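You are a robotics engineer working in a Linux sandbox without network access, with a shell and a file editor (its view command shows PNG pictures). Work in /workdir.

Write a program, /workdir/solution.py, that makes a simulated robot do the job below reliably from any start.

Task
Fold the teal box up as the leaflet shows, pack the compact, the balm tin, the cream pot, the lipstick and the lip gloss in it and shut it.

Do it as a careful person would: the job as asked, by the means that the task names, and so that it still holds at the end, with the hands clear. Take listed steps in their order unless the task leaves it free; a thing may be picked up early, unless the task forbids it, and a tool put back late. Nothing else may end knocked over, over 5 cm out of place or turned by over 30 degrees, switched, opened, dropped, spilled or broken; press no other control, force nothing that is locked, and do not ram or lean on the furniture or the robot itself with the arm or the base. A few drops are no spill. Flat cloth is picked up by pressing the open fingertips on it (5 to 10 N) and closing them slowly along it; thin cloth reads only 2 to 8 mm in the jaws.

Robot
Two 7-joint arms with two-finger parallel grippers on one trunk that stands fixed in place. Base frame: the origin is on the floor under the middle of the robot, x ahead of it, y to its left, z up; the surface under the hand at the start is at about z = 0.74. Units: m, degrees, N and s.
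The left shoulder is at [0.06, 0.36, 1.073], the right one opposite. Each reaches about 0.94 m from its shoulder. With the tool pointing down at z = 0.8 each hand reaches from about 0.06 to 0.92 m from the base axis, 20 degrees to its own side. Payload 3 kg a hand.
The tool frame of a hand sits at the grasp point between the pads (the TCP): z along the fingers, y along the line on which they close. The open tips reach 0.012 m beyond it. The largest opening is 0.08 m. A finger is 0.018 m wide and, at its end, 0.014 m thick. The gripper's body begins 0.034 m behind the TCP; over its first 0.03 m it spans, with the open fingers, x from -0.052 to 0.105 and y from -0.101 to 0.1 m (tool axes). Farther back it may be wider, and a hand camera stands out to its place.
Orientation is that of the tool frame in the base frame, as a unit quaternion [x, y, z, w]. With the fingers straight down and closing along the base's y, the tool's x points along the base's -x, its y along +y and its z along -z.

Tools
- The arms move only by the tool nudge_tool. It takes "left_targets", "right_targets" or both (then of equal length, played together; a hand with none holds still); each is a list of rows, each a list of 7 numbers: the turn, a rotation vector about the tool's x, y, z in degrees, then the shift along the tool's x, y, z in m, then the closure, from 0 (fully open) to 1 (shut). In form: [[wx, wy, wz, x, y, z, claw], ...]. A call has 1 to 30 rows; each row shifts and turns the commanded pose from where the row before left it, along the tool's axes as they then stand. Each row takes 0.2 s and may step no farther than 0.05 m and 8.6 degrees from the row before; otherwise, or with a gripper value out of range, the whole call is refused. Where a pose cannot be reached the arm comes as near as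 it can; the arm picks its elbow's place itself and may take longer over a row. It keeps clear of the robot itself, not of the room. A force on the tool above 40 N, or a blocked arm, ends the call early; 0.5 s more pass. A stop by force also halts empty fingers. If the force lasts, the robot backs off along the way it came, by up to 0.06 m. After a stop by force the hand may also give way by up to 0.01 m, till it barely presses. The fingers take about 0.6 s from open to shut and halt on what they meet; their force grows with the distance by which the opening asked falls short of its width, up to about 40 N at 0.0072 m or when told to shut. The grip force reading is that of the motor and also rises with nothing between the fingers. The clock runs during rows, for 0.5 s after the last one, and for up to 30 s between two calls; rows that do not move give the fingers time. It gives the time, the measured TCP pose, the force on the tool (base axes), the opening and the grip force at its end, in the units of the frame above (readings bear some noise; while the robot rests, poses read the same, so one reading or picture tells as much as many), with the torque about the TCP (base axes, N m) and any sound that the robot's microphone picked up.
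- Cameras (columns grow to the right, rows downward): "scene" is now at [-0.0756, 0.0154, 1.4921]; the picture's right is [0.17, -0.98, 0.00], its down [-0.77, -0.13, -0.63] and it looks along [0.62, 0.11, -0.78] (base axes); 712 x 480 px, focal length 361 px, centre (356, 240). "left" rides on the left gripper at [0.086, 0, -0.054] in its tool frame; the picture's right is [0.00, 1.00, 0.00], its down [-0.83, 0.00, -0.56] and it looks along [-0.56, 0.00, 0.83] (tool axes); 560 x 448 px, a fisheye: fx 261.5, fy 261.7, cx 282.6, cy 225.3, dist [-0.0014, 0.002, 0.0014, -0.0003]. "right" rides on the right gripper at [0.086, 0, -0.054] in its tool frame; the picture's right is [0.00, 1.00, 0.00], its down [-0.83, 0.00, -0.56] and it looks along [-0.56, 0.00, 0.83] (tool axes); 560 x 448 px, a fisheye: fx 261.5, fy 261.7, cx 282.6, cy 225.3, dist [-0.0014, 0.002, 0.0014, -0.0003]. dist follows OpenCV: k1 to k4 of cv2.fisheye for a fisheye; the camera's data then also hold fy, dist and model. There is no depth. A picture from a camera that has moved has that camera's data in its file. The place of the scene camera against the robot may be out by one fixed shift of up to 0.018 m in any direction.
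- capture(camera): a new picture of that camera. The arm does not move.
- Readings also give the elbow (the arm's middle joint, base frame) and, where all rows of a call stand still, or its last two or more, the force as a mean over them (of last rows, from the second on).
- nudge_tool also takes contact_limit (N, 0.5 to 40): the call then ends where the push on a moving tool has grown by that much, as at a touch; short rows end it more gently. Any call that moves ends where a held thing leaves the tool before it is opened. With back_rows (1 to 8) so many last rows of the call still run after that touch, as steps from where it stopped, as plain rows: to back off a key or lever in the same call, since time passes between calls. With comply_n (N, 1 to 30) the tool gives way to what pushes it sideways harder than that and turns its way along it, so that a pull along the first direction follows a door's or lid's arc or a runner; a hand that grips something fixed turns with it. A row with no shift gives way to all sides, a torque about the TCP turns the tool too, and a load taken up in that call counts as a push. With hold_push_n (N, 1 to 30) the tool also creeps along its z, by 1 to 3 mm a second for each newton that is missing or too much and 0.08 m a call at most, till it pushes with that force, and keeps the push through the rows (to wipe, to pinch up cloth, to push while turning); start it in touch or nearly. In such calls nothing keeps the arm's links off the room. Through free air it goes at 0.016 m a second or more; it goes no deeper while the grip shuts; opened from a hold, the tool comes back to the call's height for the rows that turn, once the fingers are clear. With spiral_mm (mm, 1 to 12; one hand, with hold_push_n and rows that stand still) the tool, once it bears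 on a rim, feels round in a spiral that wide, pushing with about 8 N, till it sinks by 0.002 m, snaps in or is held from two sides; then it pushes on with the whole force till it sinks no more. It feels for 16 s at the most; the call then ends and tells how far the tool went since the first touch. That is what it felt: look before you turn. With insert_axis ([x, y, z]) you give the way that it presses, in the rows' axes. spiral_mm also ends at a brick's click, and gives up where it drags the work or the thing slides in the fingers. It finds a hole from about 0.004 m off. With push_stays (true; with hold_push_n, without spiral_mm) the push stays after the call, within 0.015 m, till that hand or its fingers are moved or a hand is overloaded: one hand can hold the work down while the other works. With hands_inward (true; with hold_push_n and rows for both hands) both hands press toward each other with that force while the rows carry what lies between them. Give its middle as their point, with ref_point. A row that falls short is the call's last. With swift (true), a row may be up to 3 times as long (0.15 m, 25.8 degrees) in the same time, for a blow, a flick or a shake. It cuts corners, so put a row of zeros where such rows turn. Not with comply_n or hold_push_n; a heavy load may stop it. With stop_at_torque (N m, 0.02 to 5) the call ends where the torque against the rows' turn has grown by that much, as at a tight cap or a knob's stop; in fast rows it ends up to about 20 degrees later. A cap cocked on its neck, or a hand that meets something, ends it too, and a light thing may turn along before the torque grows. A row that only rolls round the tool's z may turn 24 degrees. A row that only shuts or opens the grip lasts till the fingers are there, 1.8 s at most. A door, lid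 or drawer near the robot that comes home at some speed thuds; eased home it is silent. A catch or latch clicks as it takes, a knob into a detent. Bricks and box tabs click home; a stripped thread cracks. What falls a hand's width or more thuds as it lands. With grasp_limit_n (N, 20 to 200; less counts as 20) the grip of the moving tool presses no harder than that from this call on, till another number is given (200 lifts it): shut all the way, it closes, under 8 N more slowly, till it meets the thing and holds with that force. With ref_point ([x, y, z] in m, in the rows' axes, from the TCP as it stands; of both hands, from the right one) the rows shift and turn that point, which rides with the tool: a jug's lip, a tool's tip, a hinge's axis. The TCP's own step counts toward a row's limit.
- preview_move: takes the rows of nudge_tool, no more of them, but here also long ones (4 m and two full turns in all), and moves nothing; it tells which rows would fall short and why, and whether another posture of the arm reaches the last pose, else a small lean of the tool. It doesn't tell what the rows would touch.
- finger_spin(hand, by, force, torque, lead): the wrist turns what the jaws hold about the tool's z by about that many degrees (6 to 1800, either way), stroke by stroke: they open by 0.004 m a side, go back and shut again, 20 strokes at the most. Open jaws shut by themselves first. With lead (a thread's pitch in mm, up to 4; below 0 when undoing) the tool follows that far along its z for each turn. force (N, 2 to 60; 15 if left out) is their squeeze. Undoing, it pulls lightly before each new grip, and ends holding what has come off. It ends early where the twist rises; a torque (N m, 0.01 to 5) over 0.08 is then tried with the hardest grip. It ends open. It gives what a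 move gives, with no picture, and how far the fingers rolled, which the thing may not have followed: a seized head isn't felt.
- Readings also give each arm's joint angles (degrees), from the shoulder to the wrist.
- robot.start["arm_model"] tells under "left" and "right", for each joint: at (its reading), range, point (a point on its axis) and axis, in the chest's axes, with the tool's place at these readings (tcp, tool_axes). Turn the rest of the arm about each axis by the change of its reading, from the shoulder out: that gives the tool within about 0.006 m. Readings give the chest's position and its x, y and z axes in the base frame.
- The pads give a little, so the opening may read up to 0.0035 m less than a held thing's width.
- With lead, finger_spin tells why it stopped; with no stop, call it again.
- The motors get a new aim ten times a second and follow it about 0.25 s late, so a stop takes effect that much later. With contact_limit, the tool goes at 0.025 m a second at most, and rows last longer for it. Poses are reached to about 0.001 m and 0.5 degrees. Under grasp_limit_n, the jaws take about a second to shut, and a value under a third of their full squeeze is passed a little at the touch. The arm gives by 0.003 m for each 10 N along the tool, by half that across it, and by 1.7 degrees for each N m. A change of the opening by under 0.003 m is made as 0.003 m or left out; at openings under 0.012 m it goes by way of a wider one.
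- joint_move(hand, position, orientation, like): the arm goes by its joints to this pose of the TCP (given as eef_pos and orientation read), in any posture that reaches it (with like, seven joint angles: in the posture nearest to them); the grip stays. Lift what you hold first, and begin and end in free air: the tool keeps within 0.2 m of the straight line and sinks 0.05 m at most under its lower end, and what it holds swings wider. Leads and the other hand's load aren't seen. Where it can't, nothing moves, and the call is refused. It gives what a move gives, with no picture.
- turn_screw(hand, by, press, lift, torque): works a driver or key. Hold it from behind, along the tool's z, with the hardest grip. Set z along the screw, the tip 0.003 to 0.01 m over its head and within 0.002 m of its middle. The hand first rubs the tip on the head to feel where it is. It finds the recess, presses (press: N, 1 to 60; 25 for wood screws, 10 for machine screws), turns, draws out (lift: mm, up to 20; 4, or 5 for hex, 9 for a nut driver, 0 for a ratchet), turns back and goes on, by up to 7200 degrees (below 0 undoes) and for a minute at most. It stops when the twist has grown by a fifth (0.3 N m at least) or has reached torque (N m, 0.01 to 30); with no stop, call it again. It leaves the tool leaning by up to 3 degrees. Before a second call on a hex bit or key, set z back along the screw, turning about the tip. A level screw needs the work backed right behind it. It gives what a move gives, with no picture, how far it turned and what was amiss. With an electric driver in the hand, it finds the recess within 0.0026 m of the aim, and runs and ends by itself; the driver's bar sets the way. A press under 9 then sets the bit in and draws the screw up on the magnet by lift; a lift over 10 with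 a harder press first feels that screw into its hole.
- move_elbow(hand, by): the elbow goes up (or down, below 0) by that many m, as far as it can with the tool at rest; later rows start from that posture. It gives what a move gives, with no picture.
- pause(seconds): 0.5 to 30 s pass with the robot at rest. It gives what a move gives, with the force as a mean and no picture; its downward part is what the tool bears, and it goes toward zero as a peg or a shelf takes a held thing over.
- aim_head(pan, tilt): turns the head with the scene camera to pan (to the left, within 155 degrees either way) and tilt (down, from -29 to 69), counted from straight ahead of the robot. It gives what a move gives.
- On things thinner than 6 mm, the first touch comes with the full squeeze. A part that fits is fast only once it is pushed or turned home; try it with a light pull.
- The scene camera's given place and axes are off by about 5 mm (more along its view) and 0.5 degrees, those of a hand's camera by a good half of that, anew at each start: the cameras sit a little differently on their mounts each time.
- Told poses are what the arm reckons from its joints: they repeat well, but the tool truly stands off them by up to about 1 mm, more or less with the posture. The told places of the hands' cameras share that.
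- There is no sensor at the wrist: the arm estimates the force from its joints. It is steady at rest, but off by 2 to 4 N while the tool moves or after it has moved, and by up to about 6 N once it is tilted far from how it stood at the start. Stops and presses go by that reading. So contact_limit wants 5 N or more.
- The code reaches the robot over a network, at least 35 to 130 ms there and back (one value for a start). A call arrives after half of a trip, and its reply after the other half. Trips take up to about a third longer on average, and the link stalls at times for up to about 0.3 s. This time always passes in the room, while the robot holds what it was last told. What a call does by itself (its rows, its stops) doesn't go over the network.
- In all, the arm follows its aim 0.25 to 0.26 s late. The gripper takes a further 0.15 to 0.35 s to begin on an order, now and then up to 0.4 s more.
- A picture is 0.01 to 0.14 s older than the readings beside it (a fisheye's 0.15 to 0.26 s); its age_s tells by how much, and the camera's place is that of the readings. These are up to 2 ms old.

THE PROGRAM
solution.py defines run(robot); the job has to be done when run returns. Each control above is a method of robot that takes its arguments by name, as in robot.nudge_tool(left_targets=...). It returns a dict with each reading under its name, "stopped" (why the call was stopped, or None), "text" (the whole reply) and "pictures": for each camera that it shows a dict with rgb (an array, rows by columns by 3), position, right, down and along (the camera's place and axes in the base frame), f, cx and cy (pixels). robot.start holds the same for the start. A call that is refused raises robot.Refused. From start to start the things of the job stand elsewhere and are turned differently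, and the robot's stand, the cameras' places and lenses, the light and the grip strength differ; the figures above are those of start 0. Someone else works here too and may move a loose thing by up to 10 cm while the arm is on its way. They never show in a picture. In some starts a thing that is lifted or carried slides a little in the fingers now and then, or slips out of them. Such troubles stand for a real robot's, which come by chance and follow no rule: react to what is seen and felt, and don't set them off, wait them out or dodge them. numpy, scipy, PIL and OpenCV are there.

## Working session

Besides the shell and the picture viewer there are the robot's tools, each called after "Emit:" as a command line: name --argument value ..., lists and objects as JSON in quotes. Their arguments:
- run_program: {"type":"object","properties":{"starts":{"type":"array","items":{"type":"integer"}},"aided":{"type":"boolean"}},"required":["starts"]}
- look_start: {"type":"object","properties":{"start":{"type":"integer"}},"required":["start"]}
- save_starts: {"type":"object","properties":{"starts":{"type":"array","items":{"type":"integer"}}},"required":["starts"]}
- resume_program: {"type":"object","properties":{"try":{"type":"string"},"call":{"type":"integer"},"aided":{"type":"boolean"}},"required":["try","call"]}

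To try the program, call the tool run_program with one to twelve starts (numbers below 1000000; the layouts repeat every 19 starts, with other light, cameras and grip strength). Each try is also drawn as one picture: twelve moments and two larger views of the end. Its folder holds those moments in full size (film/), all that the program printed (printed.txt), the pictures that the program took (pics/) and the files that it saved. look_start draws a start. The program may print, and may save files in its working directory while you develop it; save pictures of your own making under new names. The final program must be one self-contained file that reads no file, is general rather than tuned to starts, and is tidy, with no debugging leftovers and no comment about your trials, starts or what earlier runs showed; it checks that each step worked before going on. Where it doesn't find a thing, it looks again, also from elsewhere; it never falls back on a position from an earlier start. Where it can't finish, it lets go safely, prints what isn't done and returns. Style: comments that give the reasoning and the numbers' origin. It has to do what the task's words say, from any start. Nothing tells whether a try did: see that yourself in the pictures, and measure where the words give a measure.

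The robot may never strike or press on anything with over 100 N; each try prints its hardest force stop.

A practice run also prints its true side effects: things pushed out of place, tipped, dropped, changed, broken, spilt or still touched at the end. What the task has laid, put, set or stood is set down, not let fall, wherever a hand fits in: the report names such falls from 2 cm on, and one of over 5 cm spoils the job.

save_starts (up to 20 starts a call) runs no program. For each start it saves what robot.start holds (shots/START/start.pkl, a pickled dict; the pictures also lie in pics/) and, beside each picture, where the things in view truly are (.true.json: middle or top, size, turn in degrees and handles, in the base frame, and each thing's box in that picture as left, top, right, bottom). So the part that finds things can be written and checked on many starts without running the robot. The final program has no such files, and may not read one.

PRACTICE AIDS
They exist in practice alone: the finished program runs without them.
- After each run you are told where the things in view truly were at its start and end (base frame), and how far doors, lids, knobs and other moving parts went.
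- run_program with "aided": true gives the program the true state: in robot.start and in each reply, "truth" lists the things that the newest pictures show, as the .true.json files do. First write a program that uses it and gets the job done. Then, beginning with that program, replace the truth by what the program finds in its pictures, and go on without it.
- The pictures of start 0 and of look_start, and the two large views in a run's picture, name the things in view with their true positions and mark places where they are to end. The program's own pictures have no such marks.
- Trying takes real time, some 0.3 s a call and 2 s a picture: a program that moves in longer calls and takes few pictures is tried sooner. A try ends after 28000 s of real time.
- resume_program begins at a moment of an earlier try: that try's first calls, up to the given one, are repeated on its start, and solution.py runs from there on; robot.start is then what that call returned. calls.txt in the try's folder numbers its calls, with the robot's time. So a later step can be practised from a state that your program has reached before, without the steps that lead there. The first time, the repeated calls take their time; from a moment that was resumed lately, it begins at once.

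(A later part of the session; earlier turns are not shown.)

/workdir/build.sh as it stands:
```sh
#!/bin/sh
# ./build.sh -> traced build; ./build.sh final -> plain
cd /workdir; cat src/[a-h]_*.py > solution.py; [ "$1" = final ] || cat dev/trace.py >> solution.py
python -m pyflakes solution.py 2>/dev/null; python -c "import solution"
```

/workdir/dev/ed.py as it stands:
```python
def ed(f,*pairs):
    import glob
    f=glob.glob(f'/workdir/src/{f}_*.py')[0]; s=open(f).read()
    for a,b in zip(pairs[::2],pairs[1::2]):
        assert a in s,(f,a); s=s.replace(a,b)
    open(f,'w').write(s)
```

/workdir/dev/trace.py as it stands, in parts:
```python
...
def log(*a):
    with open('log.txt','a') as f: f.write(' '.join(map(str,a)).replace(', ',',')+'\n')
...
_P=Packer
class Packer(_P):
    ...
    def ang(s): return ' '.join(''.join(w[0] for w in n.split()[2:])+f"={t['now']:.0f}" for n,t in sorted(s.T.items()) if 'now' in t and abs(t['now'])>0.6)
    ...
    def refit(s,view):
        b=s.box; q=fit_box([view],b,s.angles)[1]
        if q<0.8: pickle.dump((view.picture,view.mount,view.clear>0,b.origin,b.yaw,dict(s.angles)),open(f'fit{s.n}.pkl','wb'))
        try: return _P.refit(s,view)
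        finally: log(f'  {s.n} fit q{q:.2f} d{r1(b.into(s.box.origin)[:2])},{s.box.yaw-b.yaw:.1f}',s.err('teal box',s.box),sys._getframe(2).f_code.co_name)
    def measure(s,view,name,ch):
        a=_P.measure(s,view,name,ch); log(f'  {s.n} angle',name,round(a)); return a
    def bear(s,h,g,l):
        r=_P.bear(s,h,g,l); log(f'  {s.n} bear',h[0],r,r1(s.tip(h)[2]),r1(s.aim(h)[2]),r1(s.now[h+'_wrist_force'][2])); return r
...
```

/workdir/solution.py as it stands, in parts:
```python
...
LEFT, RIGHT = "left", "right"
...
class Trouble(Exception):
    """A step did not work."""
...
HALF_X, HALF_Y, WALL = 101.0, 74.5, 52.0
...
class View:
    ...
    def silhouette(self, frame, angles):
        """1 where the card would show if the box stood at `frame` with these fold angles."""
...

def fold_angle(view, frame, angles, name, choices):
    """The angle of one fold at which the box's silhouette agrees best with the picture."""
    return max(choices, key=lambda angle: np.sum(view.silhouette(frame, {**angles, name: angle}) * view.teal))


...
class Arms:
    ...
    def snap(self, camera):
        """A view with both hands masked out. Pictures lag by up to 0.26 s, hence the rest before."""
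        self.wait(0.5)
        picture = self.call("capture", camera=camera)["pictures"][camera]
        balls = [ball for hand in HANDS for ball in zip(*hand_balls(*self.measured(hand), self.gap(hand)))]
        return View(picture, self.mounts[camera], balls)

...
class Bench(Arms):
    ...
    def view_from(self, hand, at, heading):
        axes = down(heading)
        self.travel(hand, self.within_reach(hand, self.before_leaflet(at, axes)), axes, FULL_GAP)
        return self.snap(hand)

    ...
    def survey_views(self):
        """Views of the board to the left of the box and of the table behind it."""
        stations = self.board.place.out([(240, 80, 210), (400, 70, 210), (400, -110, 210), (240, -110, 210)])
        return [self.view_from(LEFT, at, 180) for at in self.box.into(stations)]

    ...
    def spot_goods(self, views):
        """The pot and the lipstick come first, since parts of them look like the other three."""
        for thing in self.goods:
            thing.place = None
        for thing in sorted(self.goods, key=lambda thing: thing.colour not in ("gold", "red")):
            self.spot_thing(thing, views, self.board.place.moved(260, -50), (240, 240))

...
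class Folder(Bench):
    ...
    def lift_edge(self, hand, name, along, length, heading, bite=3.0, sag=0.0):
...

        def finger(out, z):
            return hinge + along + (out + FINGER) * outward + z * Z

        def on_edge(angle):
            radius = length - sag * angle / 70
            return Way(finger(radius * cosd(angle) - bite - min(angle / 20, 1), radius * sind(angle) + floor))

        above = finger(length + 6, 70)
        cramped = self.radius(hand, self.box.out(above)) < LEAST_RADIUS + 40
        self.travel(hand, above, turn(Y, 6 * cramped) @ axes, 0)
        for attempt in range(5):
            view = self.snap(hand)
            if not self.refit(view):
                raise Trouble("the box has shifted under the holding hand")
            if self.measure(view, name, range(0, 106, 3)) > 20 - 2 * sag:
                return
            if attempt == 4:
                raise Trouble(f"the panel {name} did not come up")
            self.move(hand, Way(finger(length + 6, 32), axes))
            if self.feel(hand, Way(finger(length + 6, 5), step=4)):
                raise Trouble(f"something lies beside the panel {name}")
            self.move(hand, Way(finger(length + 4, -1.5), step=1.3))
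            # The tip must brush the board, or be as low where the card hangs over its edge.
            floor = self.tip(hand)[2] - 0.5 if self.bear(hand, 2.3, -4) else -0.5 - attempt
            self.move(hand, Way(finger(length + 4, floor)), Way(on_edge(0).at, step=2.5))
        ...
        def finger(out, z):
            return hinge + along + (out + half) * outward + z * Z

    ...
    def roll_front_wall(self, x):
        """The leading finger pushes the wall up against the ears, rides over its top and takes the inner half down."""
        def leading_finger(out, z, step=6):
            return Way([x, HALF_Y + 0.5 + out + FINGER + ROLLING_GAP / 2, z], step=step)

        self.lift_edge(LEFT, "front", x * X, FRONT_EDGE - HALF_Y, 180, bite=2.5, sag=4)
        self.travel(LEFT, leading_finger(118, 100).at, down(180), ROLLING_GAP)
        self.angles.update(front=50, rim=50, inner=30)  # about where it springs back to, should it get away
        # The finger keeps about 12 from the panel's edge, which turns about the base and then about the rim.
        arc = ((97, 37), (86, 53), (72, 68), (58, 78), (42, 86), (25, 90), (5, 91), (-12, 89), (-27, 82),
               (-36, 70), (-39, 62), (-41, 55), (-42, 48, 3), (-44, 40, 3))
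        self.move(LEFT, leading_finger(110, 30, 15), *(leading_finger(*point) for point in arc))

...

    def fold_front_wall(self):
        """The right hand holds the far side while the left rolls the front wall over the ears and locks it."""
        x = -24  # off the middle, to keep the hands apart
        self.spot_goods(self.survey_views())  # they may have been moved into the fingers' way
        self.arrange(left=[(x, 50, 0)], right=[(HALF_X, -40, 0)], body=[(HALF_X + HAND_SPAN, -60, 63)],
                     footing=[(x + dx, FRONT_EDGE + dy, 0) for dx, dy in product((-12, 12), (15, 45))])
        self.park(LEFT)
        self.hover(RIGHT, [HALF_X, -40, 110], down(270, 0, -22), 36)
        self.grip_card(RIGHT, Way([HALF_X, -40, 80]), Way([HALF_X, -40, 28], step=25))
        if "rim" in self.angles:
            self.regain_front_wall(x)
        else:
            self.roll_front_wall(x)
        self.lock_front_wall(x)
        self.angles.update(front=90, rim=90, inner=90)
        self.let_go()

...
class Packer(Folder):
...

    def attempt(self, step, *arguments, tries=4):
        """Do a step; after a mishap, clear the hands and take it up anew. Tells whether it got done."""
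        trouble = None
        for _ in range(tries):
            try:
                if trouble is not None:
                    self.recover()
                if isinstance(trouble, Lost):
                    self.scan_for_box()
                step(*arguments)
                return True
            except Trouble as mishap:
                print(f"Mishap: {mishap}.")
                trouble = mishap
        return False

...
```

```bash
cd /workdir && cat src/f_bench.py; ls runs | tail -n 10; grep DONE runs/044_start5/log.txt
```

```text
# ------------------------------------------------ knowing where everything is

# With the fingers down, the elbow is fully bent near 285 from the shoulder and straight near 796.
# Each degree of lean toward the shoulder adds 3.
LEAST_RADIUS, MOST_RADIUS = 298.0, 785.0
PARKING = {LEFT: ((-40, 250, 200), down(150)), RIGHT: ((50, -330, 190), down(270))}


class Bench(Arms):
    """Keeps track of the box, the board and the goods, holds the box down and drags it about."""

    def __init__(self, robot):
        super().__init__(robot)
        self.angles = {}       # the folds as they stand
        self.board = None
        self.home = None       # where the blank lay
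        self.goods = new_goods()

    def within_reach(self, hand, at):
        """The nearest point to `at` that the hand reaches with its fingers down."""
        offset = (self.box.out(at) - self.shoulders[hand]) * [1, 1, 0]
        radius = np.clip(np.linalg.norm(offset), LEAST_RADIUS + 10, MOST_RADIUS)
        return self.box.into(self.box.out(at) + radius * unit(offset) - offset)

    def overreach(self, points, radii=0.0):
        """How far points in the base frame reach into the room that the leaflet may take.

        Its foot may stand as close as 18 behind the board, and it leans back by 30 degrees.
        """
        _, nearness, z = self.board.place.into(points).T
        return np.max(radii - nearness - (z + BOARD_HEIGHT) * np.tan(np.radians(30))) - self.board.width / 2 - 18

    def before_leaflet(self, at, axes):
        """The point `at`, drawn toward the robot till a hand there can't touch the leaflet."""
        if self.board is None:
            return at
        excess = self.overreach(*hand_balls(self.box.out(at), self.box.axes @ axes, FULL_GAP))
        return at + max(excess, 0) * self.board.place.axes[:, 1] @ self.box.axes

    def park(self, hand):
        at, axes = PARKING[hand]
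        self.travel(hand, self.within_reach(hand, at), axes)
        self.settle(hand)

    def let_go(self):
        """Open the jaws on what they hold, draw both hands back along their fingers and park them."""
        ways = {}
        for hand, apart in ((LEFT, Y), (RIGHT, -Y)):
            if 0.4 < self.gap(hand) < 15 or self.gaps[hand] < self.gap(hand) - 0.5:
                self.squeeze(hand, Way(gap=min(self.gap(hand) + 20, FULL_GAP)))
            start, back = self.aim(hand), -self.aims[hand][1][:, 2] @ self.box.axes
            free = start + max(75 - start[2], 12) / max(back[2], 0.5) * back
            ways[hand] = [Way(start + 12 * back, step=4), Way(free, step=20), Way(free + 40 * apart + 20 * Z, step=20)]
        self.play(ways)
        for hand in HANDS:
            self.park(hand)

    def view_from(self, hand, at, heading):
        axes = down(heading)
        self.travel(hand, self.within_reach(hand, self.before_leaflet(at, axes)), axes, FULL_GAP)
        return self.snap(hand)

    def scan_for_box(self):
        """Find the box roughly with the scene camera, turning the head if need be."""
        for pan in (None, -10, -35, 20):
            if pan is not None:
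                self.call("aim_head", pan=pan, tilt=52)
            frame, share = search_box(self.snap("scene"), self.box, self.angles, 300, 42)
            if share > 0.55:
                self.box = frame
                return
        raise Trouble("the teal box was not found")

    def refit(self, view):
        """Take the box's place from a view; True if it is about where it was thought to be."""
        before = self.box
        frame, share = fit_box([view], before, self.angles)
        if share < 0.8:
            wider, wider_share = search_box(view, before, self.angles, 120, 30)
            if wider_share > share + 0.1:
                frame, share = wider, wider_share
        if share < 0.5:
            raise Lost("the box does not look as it should")
        self.box = frame
        return np.linalg.norm(frame.origin - before.origin) < 8 and abs(frame.yaw - before.yaw) < 3

    def hover(self, hand, at, axes, gap=None):
        """Bring a hand over the box and look from there, again if the box has been moved meanwhile."""
        for _ in range(4):
            self.travel(hand, at, axes, gap)
            view = self.snap(hand)
            if self.refit(view):
                return view
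        raise Trouble("the box does not keep still")

    def measure(self, view, name, choices):
        self.angles[name] = fold_angle(view, self.box, self.angles, name, choices)
        return self.angles[name]

    def feel_level(self):
        """The board's height, from a touch on the middle of the blank."""
        at = self.within_reach(LEFT, [-20, 30, 45])
        self.travel(LEFT, at, down(150), 0)
        if not (self.feel(LEFT, Way(at - 90 * Z, step=2)) and self.bear(LEFT, 3, -45)):
            raise Trouble("the blank was not felt")
        self.box = self.box.moved(0, 0, z=self.tip(LEFT)[2] - CARD)

    def calibrate(self, hand, stations):
        """Find the camera's true mount from views of the flat blank that differ in place, height and heading."""
        views = [self.view_from(hand, at, heading) for at, heading in stations]
        rough, _ = search_box(views[-1], self.box, {}, 120, 30)
        frame, share = fit_box(views, rough, {}, (40, 20, 10, 5, 4), calibrate=True)
        if share < 0.75:
            raise Trouble("the views of the blank do not agree")
        self.box, self.mounts[hand] = frame, views[0].mount
        return views

    def survey_views(self):
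        """Views of the board to the left of the box and of the table behind it."""
        stations = self.board.place.out([(240, 80, 210), (400, 70, 210), (400, -110, 210), (240, -110, 210)])
        return [self.view_from(LEFT, at, 180) for at in self.box.into(stations)]

    def others(self, thing):
        return [other for other in self.goods if other is not thing and other.place is not None]

    def spot_thing(self, thing, views, area, extent):
        """Update one thing's place from the views; False if it isn't there.

        Clutter scores up to about 1.0, and up to 0.7 for the tin, which has no colour to go by.
        """
        score, place = find_thing(views, thing, self.board, area, extent, self.others(thing))
        if score > (0.72 if thing.colour == "plain" else 1.05):
            thing.place = place
            return True
        return False

    def spot_goods(self, views):
        """The pot and the lipstick come first, since parts of them look like the other three."""
        for thing in self.goods:
            thing.place = None
        for thing in sorted(self.goods, key=lambda thing: thing.colour not in ("gold", "red")):
            self.spot_thing(thing, views, self.board.place.moved(260, -50), (240, 240))

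    def survey(self):
        """Find the blank, the board and the goods, and calibrate both hand cameras on the blank."""
        # The search begins in the middle of what both arms reach, at the told height of the table.
        self.box = Frame([540, -100, 740 + BOARD_HEIGHT])
        self.scan_for_box()
        self.park(RIGHT)
        self.feel_level()
        views = self.calibrate(LEFT, [((-30, 130, 70), 120), ((0, 30, 170), 90), ((0, 150, 150), 240), ((0, 10, 170), 180)])
        self.board = find_board(views, self.box)
        views += self.survey_views()
        self.board = find_board(views, self.box)
        self.spot_goods(views[-4:])
        self.park(LEFT)
        self.calibrate(RIGHT, [((30, -240, 70), 270), ((0, -40, 170), 340), ((0, -220, 150), 180), ((0, -40, 170), 200)])
        self.home = self.box

    def pin(self, hand, x, y, axes, gap=0):
        """Hold the card down with about 20 N, enough against the push that lifts an edge."""
        self.hover(hand, [x, y, 120], axes, gap)
        self.move(hand, Way([x, y, 22]), Way([x, y, 8], step=6), Way([x, y, -1], step=1.5))
        if not self.bear(hand, 7, -12):
            raise Trouble("the card was not felt under the holding hand")

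    def pin_front_wall(self):
        """The left hand holds the tray by its front wall, leaning out of the way of the lid."""
        self.hover(LEFT, [-20, 90, 140], down(90), 0)
        self.move(LEFT, Way([-20, 80, 90], down(90, 0, 40)), Way([-20, 70, 65]), Way([-20, 70, 56], step=1.5))
        if not self.bear(LEFT, 3, 50):
            raise Trouble("the front wall was not felt under the holding hand")

    def unpin(self, hand):
        self.move(hand, Way(self.aim(hand) + 15 * Z, step=5))
        self.park(hand)

    def grip_card(self, hand, *ways):
        """Follow the ways with the jaws astride a panel and close on it."""
        self.move(hand, *ways, Way(gap=0))
        self.check_card(hand)

    def check_card(self, hand):
        if not 0.4 < self.gap(hand) < 5:
            raise Trouble("the card is not between the jaws")

    def shortfall(self, frame, needs):
        """By how many mm in all the box, standing at `frame`, misses what the next step needs."""
        misses = [self.overreach(frame.out(np.concatenate([needs["body"], needs["swept"]]))),
                  self.board.distance_from(frame.out(lifted(PANELS["base"][3], 0))).max() - 8,
                  self.board.distance_from(frame.out(needs["footing"])).max(),
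                  self.radius(LEFT, frame.out(needs["left"])).max() - MOST_RADIUS,
                  self.radius(RIGHT, frame.out(needs["right"])).max() - MOST_RADIUS,
                  LEAST_RADIUS - self.radius(RIGHT, frame.out(needs["right"])).min()]
        swept = frame.out(needs["swept"])
        misses += [0.5 * (12 - thing.distance_from(swept).min()) for thing in self.goods if thing.place is not None]
        return np.maximum(misses, 0).sum()

    def arrange(self, left, right, body, footing=((0, 0, 0),), homeward=False):
        """If need be, drag the box by its near side to where the next step can be done.

        `left` and `right` are points that the hands must reach, `body` points of a
        gripper that must stay off the leaflet, `footing` points where a finger needs bare board.
        """
        card = [lifted(along_outline(PANELS[name][3], 25)[0], 0) @ axes.T + shift
                for name, (axes, shift) in folded(self.angles).items()]
        needs = dict(left=left, right=right, body=body, footing=footing, swept=np.concatenate([*card, footing]))
        square = self.board.place.moved(0, 0, -90)
        wanted = (self.home if homeward else self.box).origin

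        def cost(frame):
            return (self.shortfall(frame, needs) + 0.03 * np.linalg.norm(frame.origin - wanted)
                    + 0.3 * abs(frame.yaw - square.yaw))

        goal = min((square.moved(x, y) for x, y in product(range(-80, 81, 5), range(-130, 151, 10))), key=cost)
        if cost(self.box) < cost(goal) + 1:
            return
        self.park(RIGHT)
        hold, axes = vec(-HALF_X, 0, 18), down(90)
        self.hover(LEFT, hold + 92 * Z, axes, 36)
        self.grip_card(LEFT, Way(hold + 60 * Z), Way(hold, step=25))
        end = self.box.into(goal.out(hold)) + 0.5 * Z
        # The goods lie toward +y: move away from them first, or toward them last.
        corner = vec(hold[0], end[1], end[2]) if end[1] < 0 else vec(end[0], hold[1], end[2])
        self.move(LEFT, Way(corner, step=8), Way(end, turn(Z, goal.yaw - self.box.yaw) @ axes, step=6), Way(gap=36))
        self.box = goal
        self.move(LEFT, Way(hold + 92 * Z))


042_start6
042_start7
043_start0
043_start2
044_start0
044_start16
044_start17
044_start18
044_start5
044_start6
DONE 45 77s survey 
DONE 72 135s fold_near_side rbe=-10 rfe=-10 rs=88
DONE 105 204s fold_far_side lbe=-12 lfe=-12 ls=88 rbe=-10 rfe=-10 rs=88
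DONE 135 290s fold_ears lbe=84 lfe=-12 ls=89 rbe=84 rfe=-10 rs=88
DONE 157 360s fold_ears lbe=84 lfe=84 ls=89 rbe=84 rfe=84 rs=89
DONE 211 456s fold_front_wall fw=90 iw=89 lbe=84 lfe=90 ls=90 rbe=84 rfe=90 rs=89 wt=90
DONE 244 522s fold_wing fw=90 iw=89 lbe=84 lfe=90 llw=102 ls=90 rbe=84 rfe=90 rs=90 wt=90
DONE 302 627s fold_wing fw=90 iw=89 lbe=84 lfe=90 llw=102 ls=90 rbe=84 rfe=90 rlw=103 rs=90 wt=90
DONE 336 684s fold_tuck fw=90 iw=89 lbe=84 lfe=90 llw=102 ls=90 lf=53 rbe=84 rfe=90 rlw=102 rs=90 wt=90
DONE 364 739s raise_back_wall bw=36 fw=90 iw=89 lbe=86 lfe=90 llw=101 ls=89 lf=53 rbe=86 rfe=90 rlw=102 rs=89 wt=90
DONE 388 777s pack compact
DONE 412 817s pack balm tin
DONE 445 865s pack cream pot
DONE 483 937s pack lipstick
DONE 507 980s pack lip gloss
DONE 533 1040s shut bw=88 fw=90 iw=89 lbe=90 lfe=90 llw=101 ls=89 l=92 lf=88 rbe=90 rfe=90 rlw=102 rs=89 wt=90
```

```bash
cd /workdir && printf '\nPacker.carried=None\n' >> solution.py && python -c "import solution" && tail -n 4 solution.py
```

```text
        if s.inj==3 and st[-2]=='shut' and hand==LEFT and len(ways)>8: s.inj=4; raise Trouble('test: lid half')
        return _P3.move(s,hand,*ways,**o)

Packer.carried=None
```

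Emit:
resume_program --try "044_start5" --call 157 --aided true

```text
start 5: the program ran to its end; ended at 590 s after 132 calls; force stops 1, the hardest at 44 N; side effects: none; picture: runs/045_start5/film.png
truly, at the start (base frame, m): teal box middle [0.391, -0.217, 0.749], turned -178.0 degrees; compact middle [0.508, 0.03, 0.757], turned -12.0 degrees; teal box inside top [0.391, -0.218, 0.75], turned -178.0 degrees; balm tin middle [0.376, 0.055, 0.757], turned 154.0 degrees; cream pot middle [0.461, 0.179, 0.76], turned 104.0 degrees; lipstick middle [0.615, 0.192, 0.755], turned -66.0 degrees; lip gloss middle [0.302, 0.18, 0.757], turned 71.0 degrees; teal t-shirt middle [0.747, 0.318, 0.784], its own corners (two of the hem, then the upper outer ends) [[0.653, 0.31, 0.744], [0.757, 0.337, 0.742], [0.666, 0.189, 0.752], [0.678, 0.378, 0.741]], the middle of its top edge [0.857, 0.286, 0.744], 12% lying open; teal box left back ear middle [0.522, -0.311, 0.749], turned to 0.0 degrees (shut 90.0, open 0.0); teal box left side middle [0.518, -0.211, 0.749], turned to 0.0 degrees (shut 90.0, open 0.0); flat box leaflet middle [0.777, -0.137, 0.873], turned -75.0 degrees; teal box left lid wing middle [0.517, -0.413, 0.749], turned to 0.0 degrees (shut 90.0, open 0.0); kit board middle [0.43, -0.205, 0.744], turned -90.0 degrees; teal box left front ear middle [0.513, -0.11, 0.749], turned to -0.0 degrees (shut 90.0, open 0.0); teal box back wall middle [0.395, -0.317, 0.749], turned to -0.0 degrees (shut 90.0, open 0.0); teal box lid middle [0.399, -0.414, 0.749], turned to 0.0 degrees (shut 90.0, open 0.0)
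truly, at the end (base frame, m): teal box middle [0.449, -0.304, 0.749], turned -177.0 degrees; compact middle [0.509, 0.029, 0.757], turned -12.0 degrees; teal box inside top [0.449, -0.306, 0.75], turned -177.0 degrees; balm tin middle [0.377, 0.054, 0.757], turned 154.0 degrees; cream pot middle [0.462, 0.178, 0.76], turned 104.0 degrees; lipstick middle [0.618, 0.192, 0.755], turned -69.0 degrees; lip gloss middle [0.303, 0.179, 0.757], turned 71.0 degrees; teal box lid flap middle [0.463, -0.595, 0.749], turned to 0.0 degrees (shut 90.0, open 0.0); teal box left lid wing middle [0.576, -0.5, 0.749], turned to 0.2 degrees (shut 90.0, open 0.0); teal box lid middle [0.458, -0.502, 0.749], turned to 0.1 degrees (shut 90.0, open 0.0); teal box left back ear middle [0.526, -0.376, 0.775], turned to 83.9 degrees (shut 90.0, open 0.0); teal box back wall middle [0.454, -0.405, 0.749], turned to -0.1 degrees (shut 90.0, open 0.0); teal box inner wall middle [0.444, -0.207, 0.817], turned to 1.5 degrees (shut 90.0, open 0.0); teal box right lid wing middle [0.341, -0.511, 0.749], turned to 0.1 degrees (shut 90.0, open 0.0); teal box wall top middle [0.444, -0.197, 0.791], turned to 61.0 degrees (shut 90.0, open 0.0); teal box right back ear middle [0.378, -0.383, 0.776], turned to 84.0 degrees (shut 90.0, open 0.0)
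truly, parts that move: teal box left back ear turns from 90 (shut) to 0 (open) degrees: 0 at the start, -26.8 to 142 on the way, 83.9 at the end; teal box left side turns from 90 (shut) to 0 (open) degrees: 0 at the start, 0 to 148.6 on the way, 88.7 at the end; teal box left lid wing turns from 90 (shut) to 0 (open) degrees: 0 at the start, 0 to 0.2 on the way, 0.2 at the end; teal box left front ear turns from 90 (shut) to 0 (open) degrees: -0 at the start, -26.9 to 142.2 on the way, 86.7 at the end; teal box back wall turns from 90 (shut) to 0 (open) degrees: -0 at the start, -0.7 to 2 on the way, -0.1 at the end; teal box lid turns from 90 (shut) to 0 (open) degrees: 0 at the start, -0.1 to 0.5 on the way, 0.1 at the end; teal box lid flap turns from 90 (shut) to 0 (open) degrees: 0 at the start, 0 to 0 on the way, 0 at the end; teal box right lid wing turns from 90 (shut) to 0 (open) degrees: 0 at the start, 0 to 0.1 on the way, 0.1 at the end
Mishap: the box has shifted under the holding hand.
Mishap: test: front only.
Mishap: test: rolled.
Mishap: stopped in row 8 (left hand): the force on the tool passed its limit at 44 N (the readings are from after the stop); the commanded pose is now the measured one.
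Not done: locking the front wall, folding the far wing, folding the near wing, folding the tuck, raising the back wall, packing the compact, packing the balm tin, packing the cream pot, packing the lipstick, packing the lip gloss, shutting the lid.
```

```bash
cd /workdir && cut -c1-210 runs/045_start5/log.txt | head -n 140
```

```text
    ~ 158 l [-109.3,250.9,209.4] 80.0 [0,0,1] q 54 -11 -6 
    ~ 161 l [-99.4,411.4,209.7] 80.0 [0,0,0] q 43 -29 -16 lbe=84 rbe=84
    ~ 164 l [81.3,410.9,209.5] 80.0 [-1,1,1] q 43 1 -24 
    ~ 167 l [80.3,250.4,210.0] 80.0 [-1,0,1] q 49 12 -15 lfe=84
  169 spot cream pot True 1.60 [2.0,393.7,0.0] err[-1.4,-0.5],-14.0
  169 spot lipstick True 1.27 [156.4,405.7,-3.2] err[-2.0,-1.1],-4.0
  169 spot compact True 1.53 [48.6,244.6,0.0] err[-1.4,-0.5],0.0
  169 spot balm tin True 2.08 [-82.4,270.1,0.0] err[-0.5,-0.4],0.0
  169 spot lip gloss True 1.52 [-156.8,394.9,0.0] err[-1.2,-0.7],1.0
    ~ 170 r [50.1,-329.8,189.6] 0.0 [2,1,1] q -17 0 -6 
    ~ 171 r [50.1,-329.8,189.6] 0.0 [2,1,1] q -17 0 -6 
    ~ 172 l [-101.2,-0.1,110.3] 36.5 [0,0,1] q 56 32 8 rs=89
  174 fit q0.98 d[-0.5,0.2],0.7 err[0.2,-0.1],0.8 arrange
    ~ 175 l [-101.3,0.4,17.7] 1.8 [-1,0,1] q 58 42 5 rs=90
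    ~ 176 l [-105.4,2.6,18.8] 35.8 [-1,1,0] q 58 42 5 rs=89
    ~ 177 l [-101.4,0.3,110.4] 35.8 [-1,-1,0] q 57 31 7 
  drag to [454.6,-214.5] [25.0,-10.0]
    ~ 178 l [-39.9,250.4,199.6] 35.8 [-1,1,1] q 47 -2 -4 
    ~ 179 l [-40.1,250.1,199.8] 35.8 [-1,1,1] q 47 -2 -4 
    ~ 180 r [101.7,-39.5,109.8] 36.0 [0,0,1] q -4 13 12 ls=89
  182 fit q0.95 d[-2.1,3.1],1.6 err[-1.5,2.6],1.6 fold_front_wall
    ~ 183 r [100.5,-40.0,28.0] 1.8 [3,1,2] q -5 26 15 ls=90
    ~ 184 l [-23.8,201.4,70.3] 0.0 [0,0,1] q 51 21 -4 
  186 fit q0.98 d[0.2,-1.8],-1.5 err[-0.3,-0.3],0.2 roll_front_wall
  186 angle front 3
    ~ 187 l [-23.8,201.3,31.9] 0.0 [-1,0,0] q 50 27 -4 
    ~ 188 l [-24.2,201.2,4.9] 0.0 [-1,0,2] q 50 31 -4 
    ~ 189 l [-24.1,200.1,0.9] 0.0 [-3,6,10] q 50 31 -4 
  189 bear l True 0.9 -1.5 10.2
    ~ 190 l [-23.8,194.6,1.1] 0.0 [0,6,5] q 50 32 -4 
    ~ 191 l [-24.1,202.6,101.5] 0.0 [0,-1,0] q 50 17 -4 fw=22 lfe=85 rfe=85 wt=6
  193 fit q0.53 d[-0.4,-18.1],-0.4 err[-0.6,-18.3],-0.2 roll_front_wall
FAIL 193 Trouble('the box has shifted under the holding hand') [('fold_front_wall',1036),('roll_front_wall',994),('lift_edge',885)] fw=22 lbe=84 lfe=85 ls=90 rbe=84 rfe=85 rs=89 wt=6
    ~ 194 r [101.9,-16.8,28.0] 21.8 [1,1,2] q -5 26 15 ls=89
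    ~ 195 l [-25.4,260.3,133.3] 0.0 [-1,1,1] q 48 10 -5 
    ~ 196 l [-39.9,250.5,200.4] 0.0 [-1,1,1] q 46 -1 -2 
    ~ 197 l [-39.9,250.5,200.1] 0.0 [-1,1,1] q 46 -1 -2 
    ~ 198 r [49.8,-331.0,190.2] 21.8 [4,1,2] q -19 0 -6 
    ~ 199 r [50.0,-330.5,190.0] 21.8 [4,1,1] q -18 0 -6 
    ~ 200 l [-103.9,266.6,210.2] 80.0 [0,0,1] q 46 -11 2 
    ~ 203 l [-94.6,426.5,210.5] 80.0 [0,0,1] q 37 -28 -9 
    ~ 206 l [85.5,427.3,209.9] 80.0 [-1,0,1] q 34 1 -15 
    ~ 209 l [86.4,267.3,210.0] 80.0 [-1,0,1] q 41 12 -7 
  211 spot cream pot True 1.57 [6.6,409.8,0.0] err[-1.4,-0.5],-14.0
  211 spot lipstick True 1.25 [160.9,422.9,-3.2] err[-2.0,-1.1],-4.0
  211 spot compact True 1.52 [54.2,261.0,0.0] err[-1.4,-0.5],0.0
  211 spot balm tin True 2.06 [-77.7,286.0,0.0] err[-1.2,-0.0],0.0
  211 spot lip gloss True 1.52 [-152.3,410.0,0.0] err[-1.2,0.3],1.0
    ~ 212 l [-40.1,250.2,200.1] 80.0 [-1,0,1] q 44 -1 0 
    ~ 213 l [-39.8,250.2,199.9] 80.0 [-1,0,1] q 44 -1 0 
    ~ 214 r [101.0,-39.6,110.0] 35.8 [1,0,0] q -5 13 11 
  216 fit q0.77 d[-0.5,15.6],1.2 err[-1.0,-2.7],1.0 fold_front_wall
    ~ 217 r [101.5,-40.2,110.0] 35.8 [1,0,0] q -4 13 12 
  219 fit q0.74 d[-1.2,5.9],0.8 err[-2.4,3.1],1.8 fold_front_wall
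    ~ 220 r [101.0,-40.6,27.6] 1.8 [2,-1,3] q -5 26 15 ls=90
    ~ 221 l [-23.6,201.5,70.3] 0.0 [0,0,2] q 48 20 -2 rfe=84
  223 fit q0.51 d[-0.6,-2.9],-2.0 err[-0.9,1.2],-1.2 roll_front_wall
  223 angle front 27
    ~ 224 l [-23.9,222.5,100.4] 34.0 [-2,1,1] q 43 14 0 
    ~ 225 l [-23.9,110.7,91.0] 33.8 [0,1,1] q 50 26 2 fw=78 iw=7 lfe=89 rfe=88 wt=14
FAIL 225 Trouble('test: front only') [('fold_front_wall',1036),('roll_front_wall',1000),('move',1501)] fw=78 iw=7 lbe=84 lfe=89 ls=90 rbe=84 rfe=88 rs=89 wt=14
    ~ 226 r [103.0,-33.6,27.8] 21.8 [1,-2,2] q -5 26 15 bw=2 fw=48 iw=2 lfe=87 ls=89 rfe=85 wt=8
    ~ 227 l [-23.9,150.3,123.1] 34.0 [0,0,2] q 47 18 2 fw=36 iw=1 lfe=86 rfe=84 wt=7
    ~ 228 l [-39.6,250.1,200.6] 34.0 [-1,1,1] q 40 -3 2 
    ~ 229 l [-39.9,250.2,199.6] 34.0 [-1,-1,0] q 40 -3 2 
    ~ 230 r [49.8,-329.9,190.2] 21.8 [2,1,1] q -18 -2 -5 
    ~ 231 r [50.0,-329.8,190.2] 21.8 [2,0,0] q -18 -2 -5 
    ~ 232 l [-101.6,247.8,210.4] 80.0 [-1,0,1] q 41 -11 8 
    ~ 235 l [-92.3,407.9,209.9] 80.0 [0,0,0] q 32 -28 -3 rs=85
    ~ 238 l [88.0,409.2,209.9] 80.0 [-2,0,1] q 27 1 -8 
    ~ 241 l [88.4,248.6,210.1] 80.0 [-1,1,0] q 35 12 -1 
  243 spot cream pot True 1.56 [9.1,391.4,0.0] err[-1.4,-0.5],-14.0
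  243 spot lipstick True 1.28 [164.2,404.6,-3.2] err[-1.3,-0.9],-4.0
  243 spot compact True 1.54 [56.7,242.5,0.0] err[-1.4,-0.5],0.0
  243 spot balm tin True 2.14 [-74.5,267.2,0.0] err[-0.5,-0.4],0.0
  243 spot lip gloss True 1.50 [-149.7,391.5,0.0] err[-1.2,0.3],1.0
    ~ 244 l [-40.2,249.7,200.3] 80.0 [0,0,1] q 38 -3 5 
    ~ 245 l [-39.8,249.7,200.1] 80.0 [0,1,1] q 38 -3 5 
    ~ 246 r [101.0,-39.6,110.4] 35.8 [2,1,0] q -4 13 12 
  248 fit q0.74 d[1.6,-18.7],3.5 err[-2.4,36.4],1.3 fold_front_wall
    ~ 249 r [101.0,-39.9,109.7] 35.8 [-1,1,0] q -5 13 12 
  251 fit q0.66 d[-4.5,1.7],-0.9 err[-6.9,37.9],0.4 fold_front_wall
    ~ 252 r [101.3,-40.2,27.9] 1.8 [1,0,-1] q -6 25 14 fw=35 ls=90
    ~ 253 l [-23.7,189.8,100.1] 46.0 [-2,0,1] q 28 17 22 lfe=87
    ~ 254 l [-23.5,54.2,48.0] 46.1 [-1,2,10] q 59 36 -1 fw=91 iw=10 lfe=95 rfe=94 rs=84 wt=43
    ~ 255 l [-23.0,52.3,52.9] 44.2 [-10,14,34] q 76 40 -21 lfe=100 rfe=96 rs=88 wt=78
FAIL 255 Trouble('test: rolled') [('fold_front_wall',1034),('regain_front_wall',1005),('move',1502)] fw=91 iw=10 lbe=84 lfe=100 ls=90 rbe=84 rfe=96 rs=88 wt=78
    ~ 256 r [100.8,-39.5,28.3] 21.8 [1,0,3] q -6 25 14 iw=4 rs=89 wt=85
    ~ 257 l [-24.6,93.9,94.6] 46.0 [-1,-1,1] q 77 31 -24 fw=50 iw=2 lfe=87 ls=89 rfe=87 wt=44
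    ~ 258 l [-39.9,250.6,200.6] 46.0 [0,0,0] q 76 -3 -30 
    ~ 259 l [-40.0,249.9,200.2] 46.0 [-1,0,1] q 38 -2 7 
    ~ 260 r [49.7,-330.1,190.4] 21.8 [2,-1,-1] q -18 1 -5 
    ~ 261 r [49.9,-329.6,190.1] 21.8 [2,0,-2] q -18 1 -5 
    ~ 262 l [-86.1,269.3,209.9] 80.0 [-1,0,1] q 38 -11 10 
    ~ 265 l [-69.7,429.2,210.0] 80.0 [0,0,1] q 29 -28 -1 rs=88
    ~ 268 l [111.0,421.2,209.8] 80.0 [-1,2,1] q 25 1 -6 
    ~ 271 l [103.6,261.4,210.0] 80.0 [-1,0,1] q 32 12 2 
  273 spot cream pot True 1.60 [30.8,407.7,0.0] err[-1.4,0.5],-14.0
  273 spot lipstick True 1.28 [186.3,413.8,-3.2] err[-1.3,-0.9],-4.0
  273 spot compact True 1.52 [71.5,256.8,0.0] err[-1.4,-0.5],0.0
  273 spot balm tin True 2.16 [-58.4,287.4,0.0] err[-0.5,0.6],0.0
  273 spot lip gloss True 1.52 [-127.9,415.1,0.0] err[-1.2,0.3],1.0
    ~ 274 l [-40.1,250.4,200.3] 80.0 [-1,-2,1] q 37 -2 9 
    ~ 275 l [-39.7,250.3,200.1] 80.0 [0,-1,1] q 37 -2 9 
    ~ 276 r [100.8,-39.5,110.1] 35.8 [0,1,-2] q -5 13 12 
  278 fit q0.74 d[-3.8,-4.8],2.2 err[-6.5,71.0],-0.4 fold_front_wall
    ~ 279 r [100.6,-40.2,27.9] 1.8 [2,1,1] q -6 25 14 fw=49 iw=1 lfe=88 ls=90 rfe=86
    ~ 280 l [-24.0,189.3,99.9] 46.0 [-1,-1,1] q 28 18 25 
    ~ 281 l [-23.9,55.1,44.8] 46.0 [-1,1,4] q 61 36 -3 fw=54 iw=7 wt=82
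    ~ 282 l [-23.6,52.6,47.2] 45.1 [-5,8,23] q 77 41 -22 iw=5 lfe=90 rfe=90 rs=90 wt=105
   ! 283 stopped in row 8 (left hand): force passed its limit at 44 N (the readings are from after the stop) [-22.6,54.7,43.1] [101.2,-41.3,28.0]
    ~ 283 l [-22.6,54.7,43.1] 33.5 [-4,4,10] q 76 41 -20 fw=43 iw=4 lfe=89 ls=91 rfe=89 rs=91 wt=111
FAIL 283 Halted('stopped in row 8 (left hand): the force on the tool passed its limit at 44 N (the readings are from after the st [('fold_front_wall',1037),('lock_front_wall',1012),('squeeze',611)] fw=43 iw=4 l
GAVEUP 283 579s fold_front_wall fw=43 iw=4 lbe=84 lfe=89 ls=91 rbe=84 rfe=89 rs=91 wt=111
    ~ 284 r [100.7,-40.2,27.3] 21.8 [2,0,0] q -6 25 14 lfe=88
    ~ 285 l [-23.1,96.2,90.9] 34.0 [-1,0,1] q 78 30 -24 fw=49 iw=2 lfe=87 ls=89 rfe=86 wt=61
    ~ 286 l [-40.8,248.3,198.0] 34.0 [-1,0,0] q 76 -3 -28 
    ~ 287 l [-39.8,249.9,200.0] 34.0 [-1,0,1] q 41 -3 7 
    ~ 288 r [49.0,-329.1,190.4] 21.8 [3,0,1] q -18 2 -5 
    ~ 289 r [50.1,-330.2,190.5] 21.8 [2,2,2] q -18 2 -5 
DONE 289 589s recover fw=49 iw=2 lbe=84 lfe=87 ls=89 rbe=84 rfe=86 rs=91 wt=61
```

View /workdir/runs/045_start5/film.png

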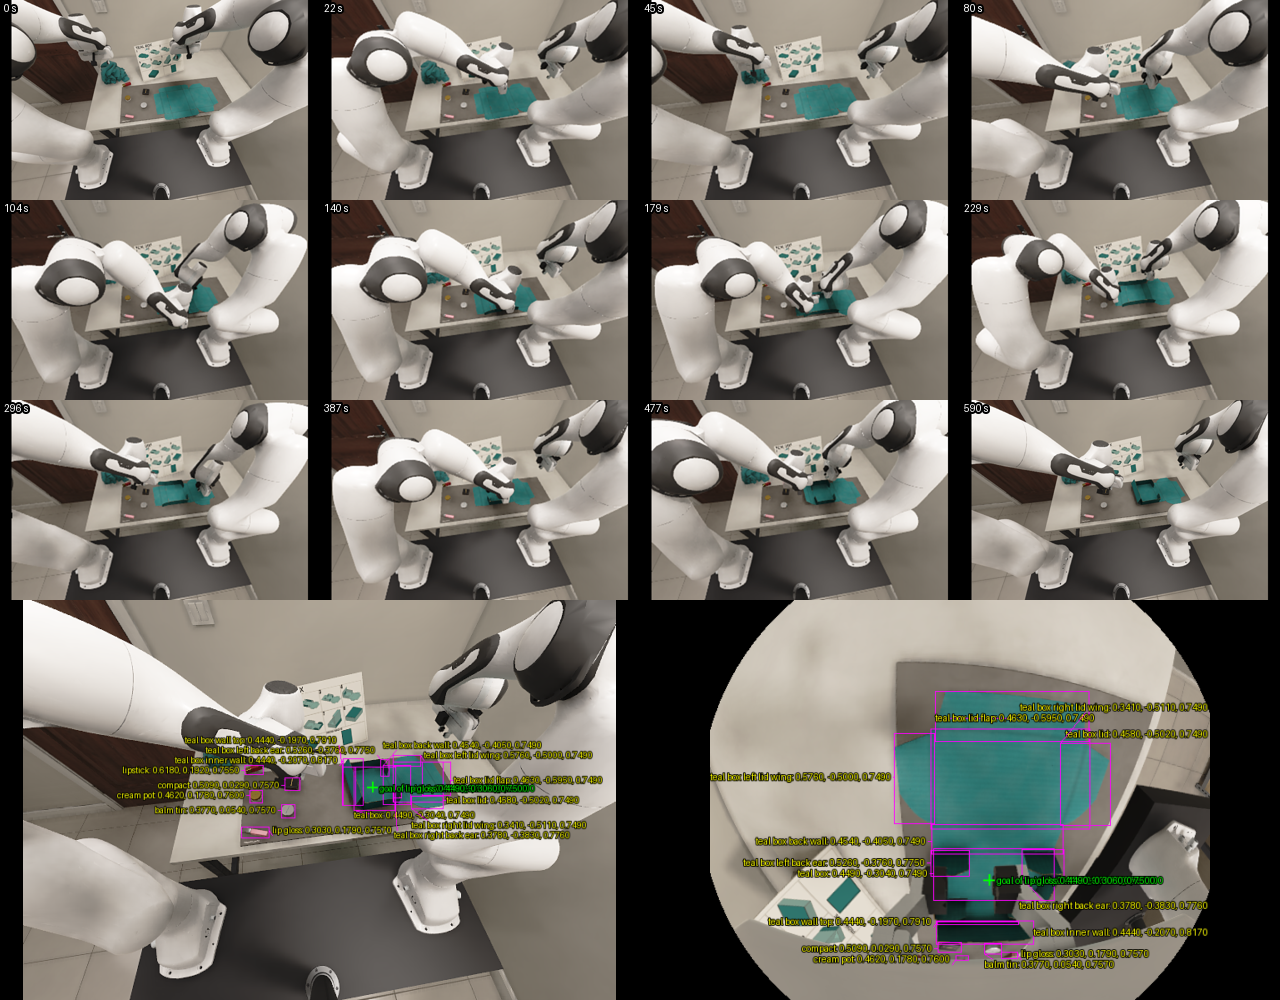

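```bash
cd /workdir && grep -n -E "fit q|angle" runs/044_start5/log.txt | sed -n 1,22p | cut -c1-120
sed -n '/^_P3=Packer/,$p' solution.py > dev/inject.py
cat > /tmp/e.py <<'EOF'
exec(open('dev/ed.py').read())
ed('c','''def fold_angle(view, frame, angles, name, choices):
    """The angle of one fold at which the box's silhouette agrees best with the picture."""
    return max(choices, key=lambda angle: np.sum(view.silhouette(frame, {**angles, name: angle}) * view.teal))
''','''def best_folds(view, frame, angles, choices):
    """Of the choices, each some fold angles, the one whose silhouette agrees best with the picture."""
    return max(choices, key=lambda folds: np.sum(view.silhouette(frame, {**angles, **folds}) * view.teal))
''')
ed('f','''        self.angles[name] = fold_angle(view, self.box, self.angles, name, choices)
''','''        """Take the angle of one fold from a view."""
        self.angles.update(best_folds(view, self.box, self.angles, [{name: angle} for angle in choices]))
''')
ed('g','''        above = finger(length + 6, 70)
''','''        def is_up(view):
            return self.measure(view, name, range(0, 106, 3)) > 20 - 2 * sag

        above = finger(length + 6, 70)
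''','''            if not self.refit(view):
                raise Trouble("the box has shifted under the holding hand")
            if self.measure(view, name, range(0, 106, 3)) > 20 - 2 * sag:
                return
''','''            if attempt > 0 and is_up(view):  # before the fit, which would take a raised edge for a shifted one
                return
            if not self.refit(view):
                raise Trouble("the box has shifted under the holding hand")
            if is_up(view):
                return
''','''        self.angles.update(front=50, rim=50, inner=30)  # about where it springs back to, should it get away
''','','''    def fold_front_wall(self):
''','''    def size_up_front_wall(self):
        """A wall that gets away pushes the box off: find that by its flat lid, then see the folds from the side."""
        self.refit(self.snap(RIGHT))
        view = self.view_from(LEFT, [-HALF_X - 30, 110, 120], 180)
        choices = [dict(front=front, rim=rim, inner=inner)
                   for front, rim, inner in product(range(0, 91, 5), range(0, 91, 10), (0, 45, 90))]
        self.angles.update(best_folds(view, self.box, self.angles, choices))

    def fold_front_wall(self):
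''','''        self.spot_goods(self.survey_views())  # they may''','''        if "front" in self.angles:
            self.size_up_front_wall()
        self.spot_goods(self.survey_views())  # they may''','''        if "rim" in self.angles:
''','''        if self.angles.get("rim", 0) + self.angles.get("inner", 0) > 30:
''')
EOF
python /tmp/e.py
python - <<'EOF'
s=open('/workdir/dev/trace.py').read()
if 'size_up' not in s:
    s=s.replace("    def bear(s,h,g,l):","    def size_up_front_wall(s):\n        _P.size_up_front_wall(s); log('  sized',[s.angles[k] for k in ('front','rim','inner')],s.ang())\n    def bear(s,h,g,l):")
    open('/workdir/dev/trace.py','w').write(s)
EOF
./build.sh && cat dev/inject.py >> solution.py && sed -i 's/def attempt(self, step, \*arguments, tries=4)/def attempt(self, step, *arguments, tries=6)/' solution.py && python -c "import solution"
```

```text
31:  48 fit q0.99 d[-0.2,0.7],-0.1 err[-0.1,0.5],0.4 pin
36:  53 fit q1.00 d[-0.1,0.3],0.3 err[-0.2,0.8],0.6 lift_edge
37:  53 angle ('side',-1) 3
46:  62 angle ('side',-1) 36
52:  70 fit q0.99 d[1.0,-0.2],-0.4 err[-0.2,0.7],0.2 fold_near_side
53:  70 angle ('side',-1) 90
60:  77 fit q0.98 d[-0.6,-0.3],0.4 err[-0.8,0.3],0.6 arrange
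66:  83 fit q0.96 d[1.6,1.0],0.1 err[2.2,0.5],0.1 pin
71:  88 fit q1.00 d[-2.4,-0.6],0.3 err[-0.1,-0.1],0.5 lift_edge
72:  88 angle ('side',1) 3
79:  95 angle ('side',1) 36
85:  103 fit q0.94 d[3.4,-0.5],-0.2 err[3.3,0.5],0.2 fold_far_side
86:  103 angle ('side',1) 96
93:  110 fit q0.95 d[-4.5,0.1],0.0 err[-1.2,0.5],0.3 arrange
99:  116 fit q0.98 d[-0.4,0.7],0.5 err[0.2,0.2],0.5 pin
120:  138 fit q0.97 d[0.5,-1.4],-0.4 err[-0.3,-0.2],0.2 pin
152:  174 fit q0.97 d[-0.3,-0.1],0.7 err[0.4,-0.3],0.8 arrange
160:  182 fit q0.95 d[-2.5,3.3],1.3 err[-1.9,2.8],1.3 fold_front_wall
163:  186 fit q0.98 d[0.6,-3.1],-1.4 err[-0.2,-0.3],-0.1 lift_edge
164:  186 angle front 3
171:  193 angle front 27
196:  216 fit q0.94 d[3.0,-0.4],-0.2 err[2.8,-0.7],-0.3 arrange
```

Emit:
resume_program --try "044_start5" --call 157 --aided true

```text
start 5: the program ran to its end; ended at 1075 s after 393 calls; force stops 0; side effects: none; picture: runs/046_start5/film.png
truly, at the start (base frame, m): teal box middle [0.391, -0.217, 0.749], turned -178.0 degrees; compact middle [0.508, 0.03, 0.757], turned -12.0 degrees; teal box inside top [0.391, -0.218, 0.75], turned -178.0 degrees; balm tin middle [0.376, 0.055, 0.757], turned 154.0 degrees; cream pot middle [0.461, 0.179, 0.76], turned 104.0 degrees; lipstick middle [0.615, 0.192, 0.755], turned -66.0 degrees; lip gloss middle [0.302, 0.18, 0.757], turned 71.0 degrees; teal t-shirt middle [0.747, 0.318, 0.784], its own corners (two of the hem, then the upper outer ends) [[0.653, 0.31, 0.744], [0.757, 0.337, 0.742], [0.666, 0.189, 0.752], [0.678, 0.378, 0.741]], the middle of its top edge [0.857, 0.286, 0.744], 12% lying open; teal box left back ear middle [0.522, -0.311, 0.749], turned to 0.0 degrees (shut 90.0, open 0.0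); teal box left side middle [0.518, -0.211, 0.749], turned to 0.0 degrees (shut 90.0, open 0.0); flat box leaflet middle [0.777, -0.137, 0.873], turned -75.0 degrees; teal box left lid wing middle [0.517, -0.413, 0.749], turned to 0.0 degrees (shut 90.0, open 0.0); kit board middle [0.43, -0.205, 0.744], turned -90.0 degrees; teal box left front ear middle [0.513, -0.11, 0.749], turned to -0.0 degrees (shut 90.0, open 0.0); teal box back wall middle [0.395, -0.317, 0.749], turned to -0.0 degrees (shut 90.0, open 0.0); teal box lid middle [0.399, -0.414, 0.749], turned to 0.0 degrees (shut 90.0, open 0.0)
truly, at the end (base frame, m): teal box middle [0.39, -0.216, 0.749], turned -180.0 degrees; compact middle [0.426, -0.188, 0.759], turned -86.0 degrees; teal box inside top [0.39, -0.217, 0.75], turned -180.0 degrees; balm tin middle [0.444, -0.245, 0.759], turned 118.0 degrees; cream pot middle [0.346, -0.18, 0.762], turned 30.0 degrees; lipstick middle [0.338, -0.243, 0.76], turned -99.0 degrees; lip gloss middle [0.386, -0.231, 0.759], turned 93.0 degrees; teal box wall top middle [0.39, -0.144, 0.801], turned to 89.1 degrees (shut 90.0, open 0.0); teal box front wall middle [0.39, -0.141, 0.775], turned to 89.5 degrees (shut 90.0, open 0.0); teal box lid flap middle [0.39, -0.15, 0.779], turned to 87.7 degrees (shut 90.0, open 0.0); teal box lid middle [0.39, -0.222, 0.801], turned to 92.1 degrees (shut 90.0, open 0.0); teal box left back ear middle [0.465, -0.288, 0.775], turned to 89.5 degrees (shut 90.0, open 0.0); teal box back wall middle [0.391, -0.292, 0.775], turned to 87.7 degrees (shut 90.0, open 0.0); teal box right lid wing middle [0.297, -0.219, 0.781], turned to 101.6 degrees (shut 90.0, open 0.0); teal box right side middle [0.289, -0.217, 0.775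], turned to 89.2 degrees (shut 90.0, open 0.0); kit board middle [0.431, -0.206, 0.744], turned -90.0 degrees
truly, parts that move: teal box left back ear turns from 90 (shut) to 0 (open) degrees: 0 at the start, 0 to 90 on the way, 89.5 at the end; teal box left side turns from 90 (shut) to 0 (open) degrees: 0 at the start, 0 to 90.3 on the way, 89.2 at the end; teal box left lid wing turns from 90 (shut) to 0 (open) degrees: 0 at the start, 0 to 170.8 on the way, 101 at the end; teal box left front ear turns from 90 (shut) to 0 (open) degrees: -0 at the start, -0 to 90.1 on the way, 89.6 at the end; teal box back wall turns from 90 (shut) to 0 (open) degrees: -0 at the start, -0.2 to 90.5 on the way, 87.7 at the end; teal box lid turns from 90 (shut) to 0 (open) degrees: 0 at the start, -13.6 to 92.1 on the way, 92.1 at the end; teal box lid flap turns from 90 (shut) to 0 (open) degrees: 0 at the start, 0 to 102.6 on the way, 87.7 at the end; teal box inner wall turns from 90 (shut) to 0 (open) degrees: 0.1 at the start, 0.1 to 106.1 on the way, 90.1 at the end
Mishap: test: front only.
The box is folded, packed and shut.
```

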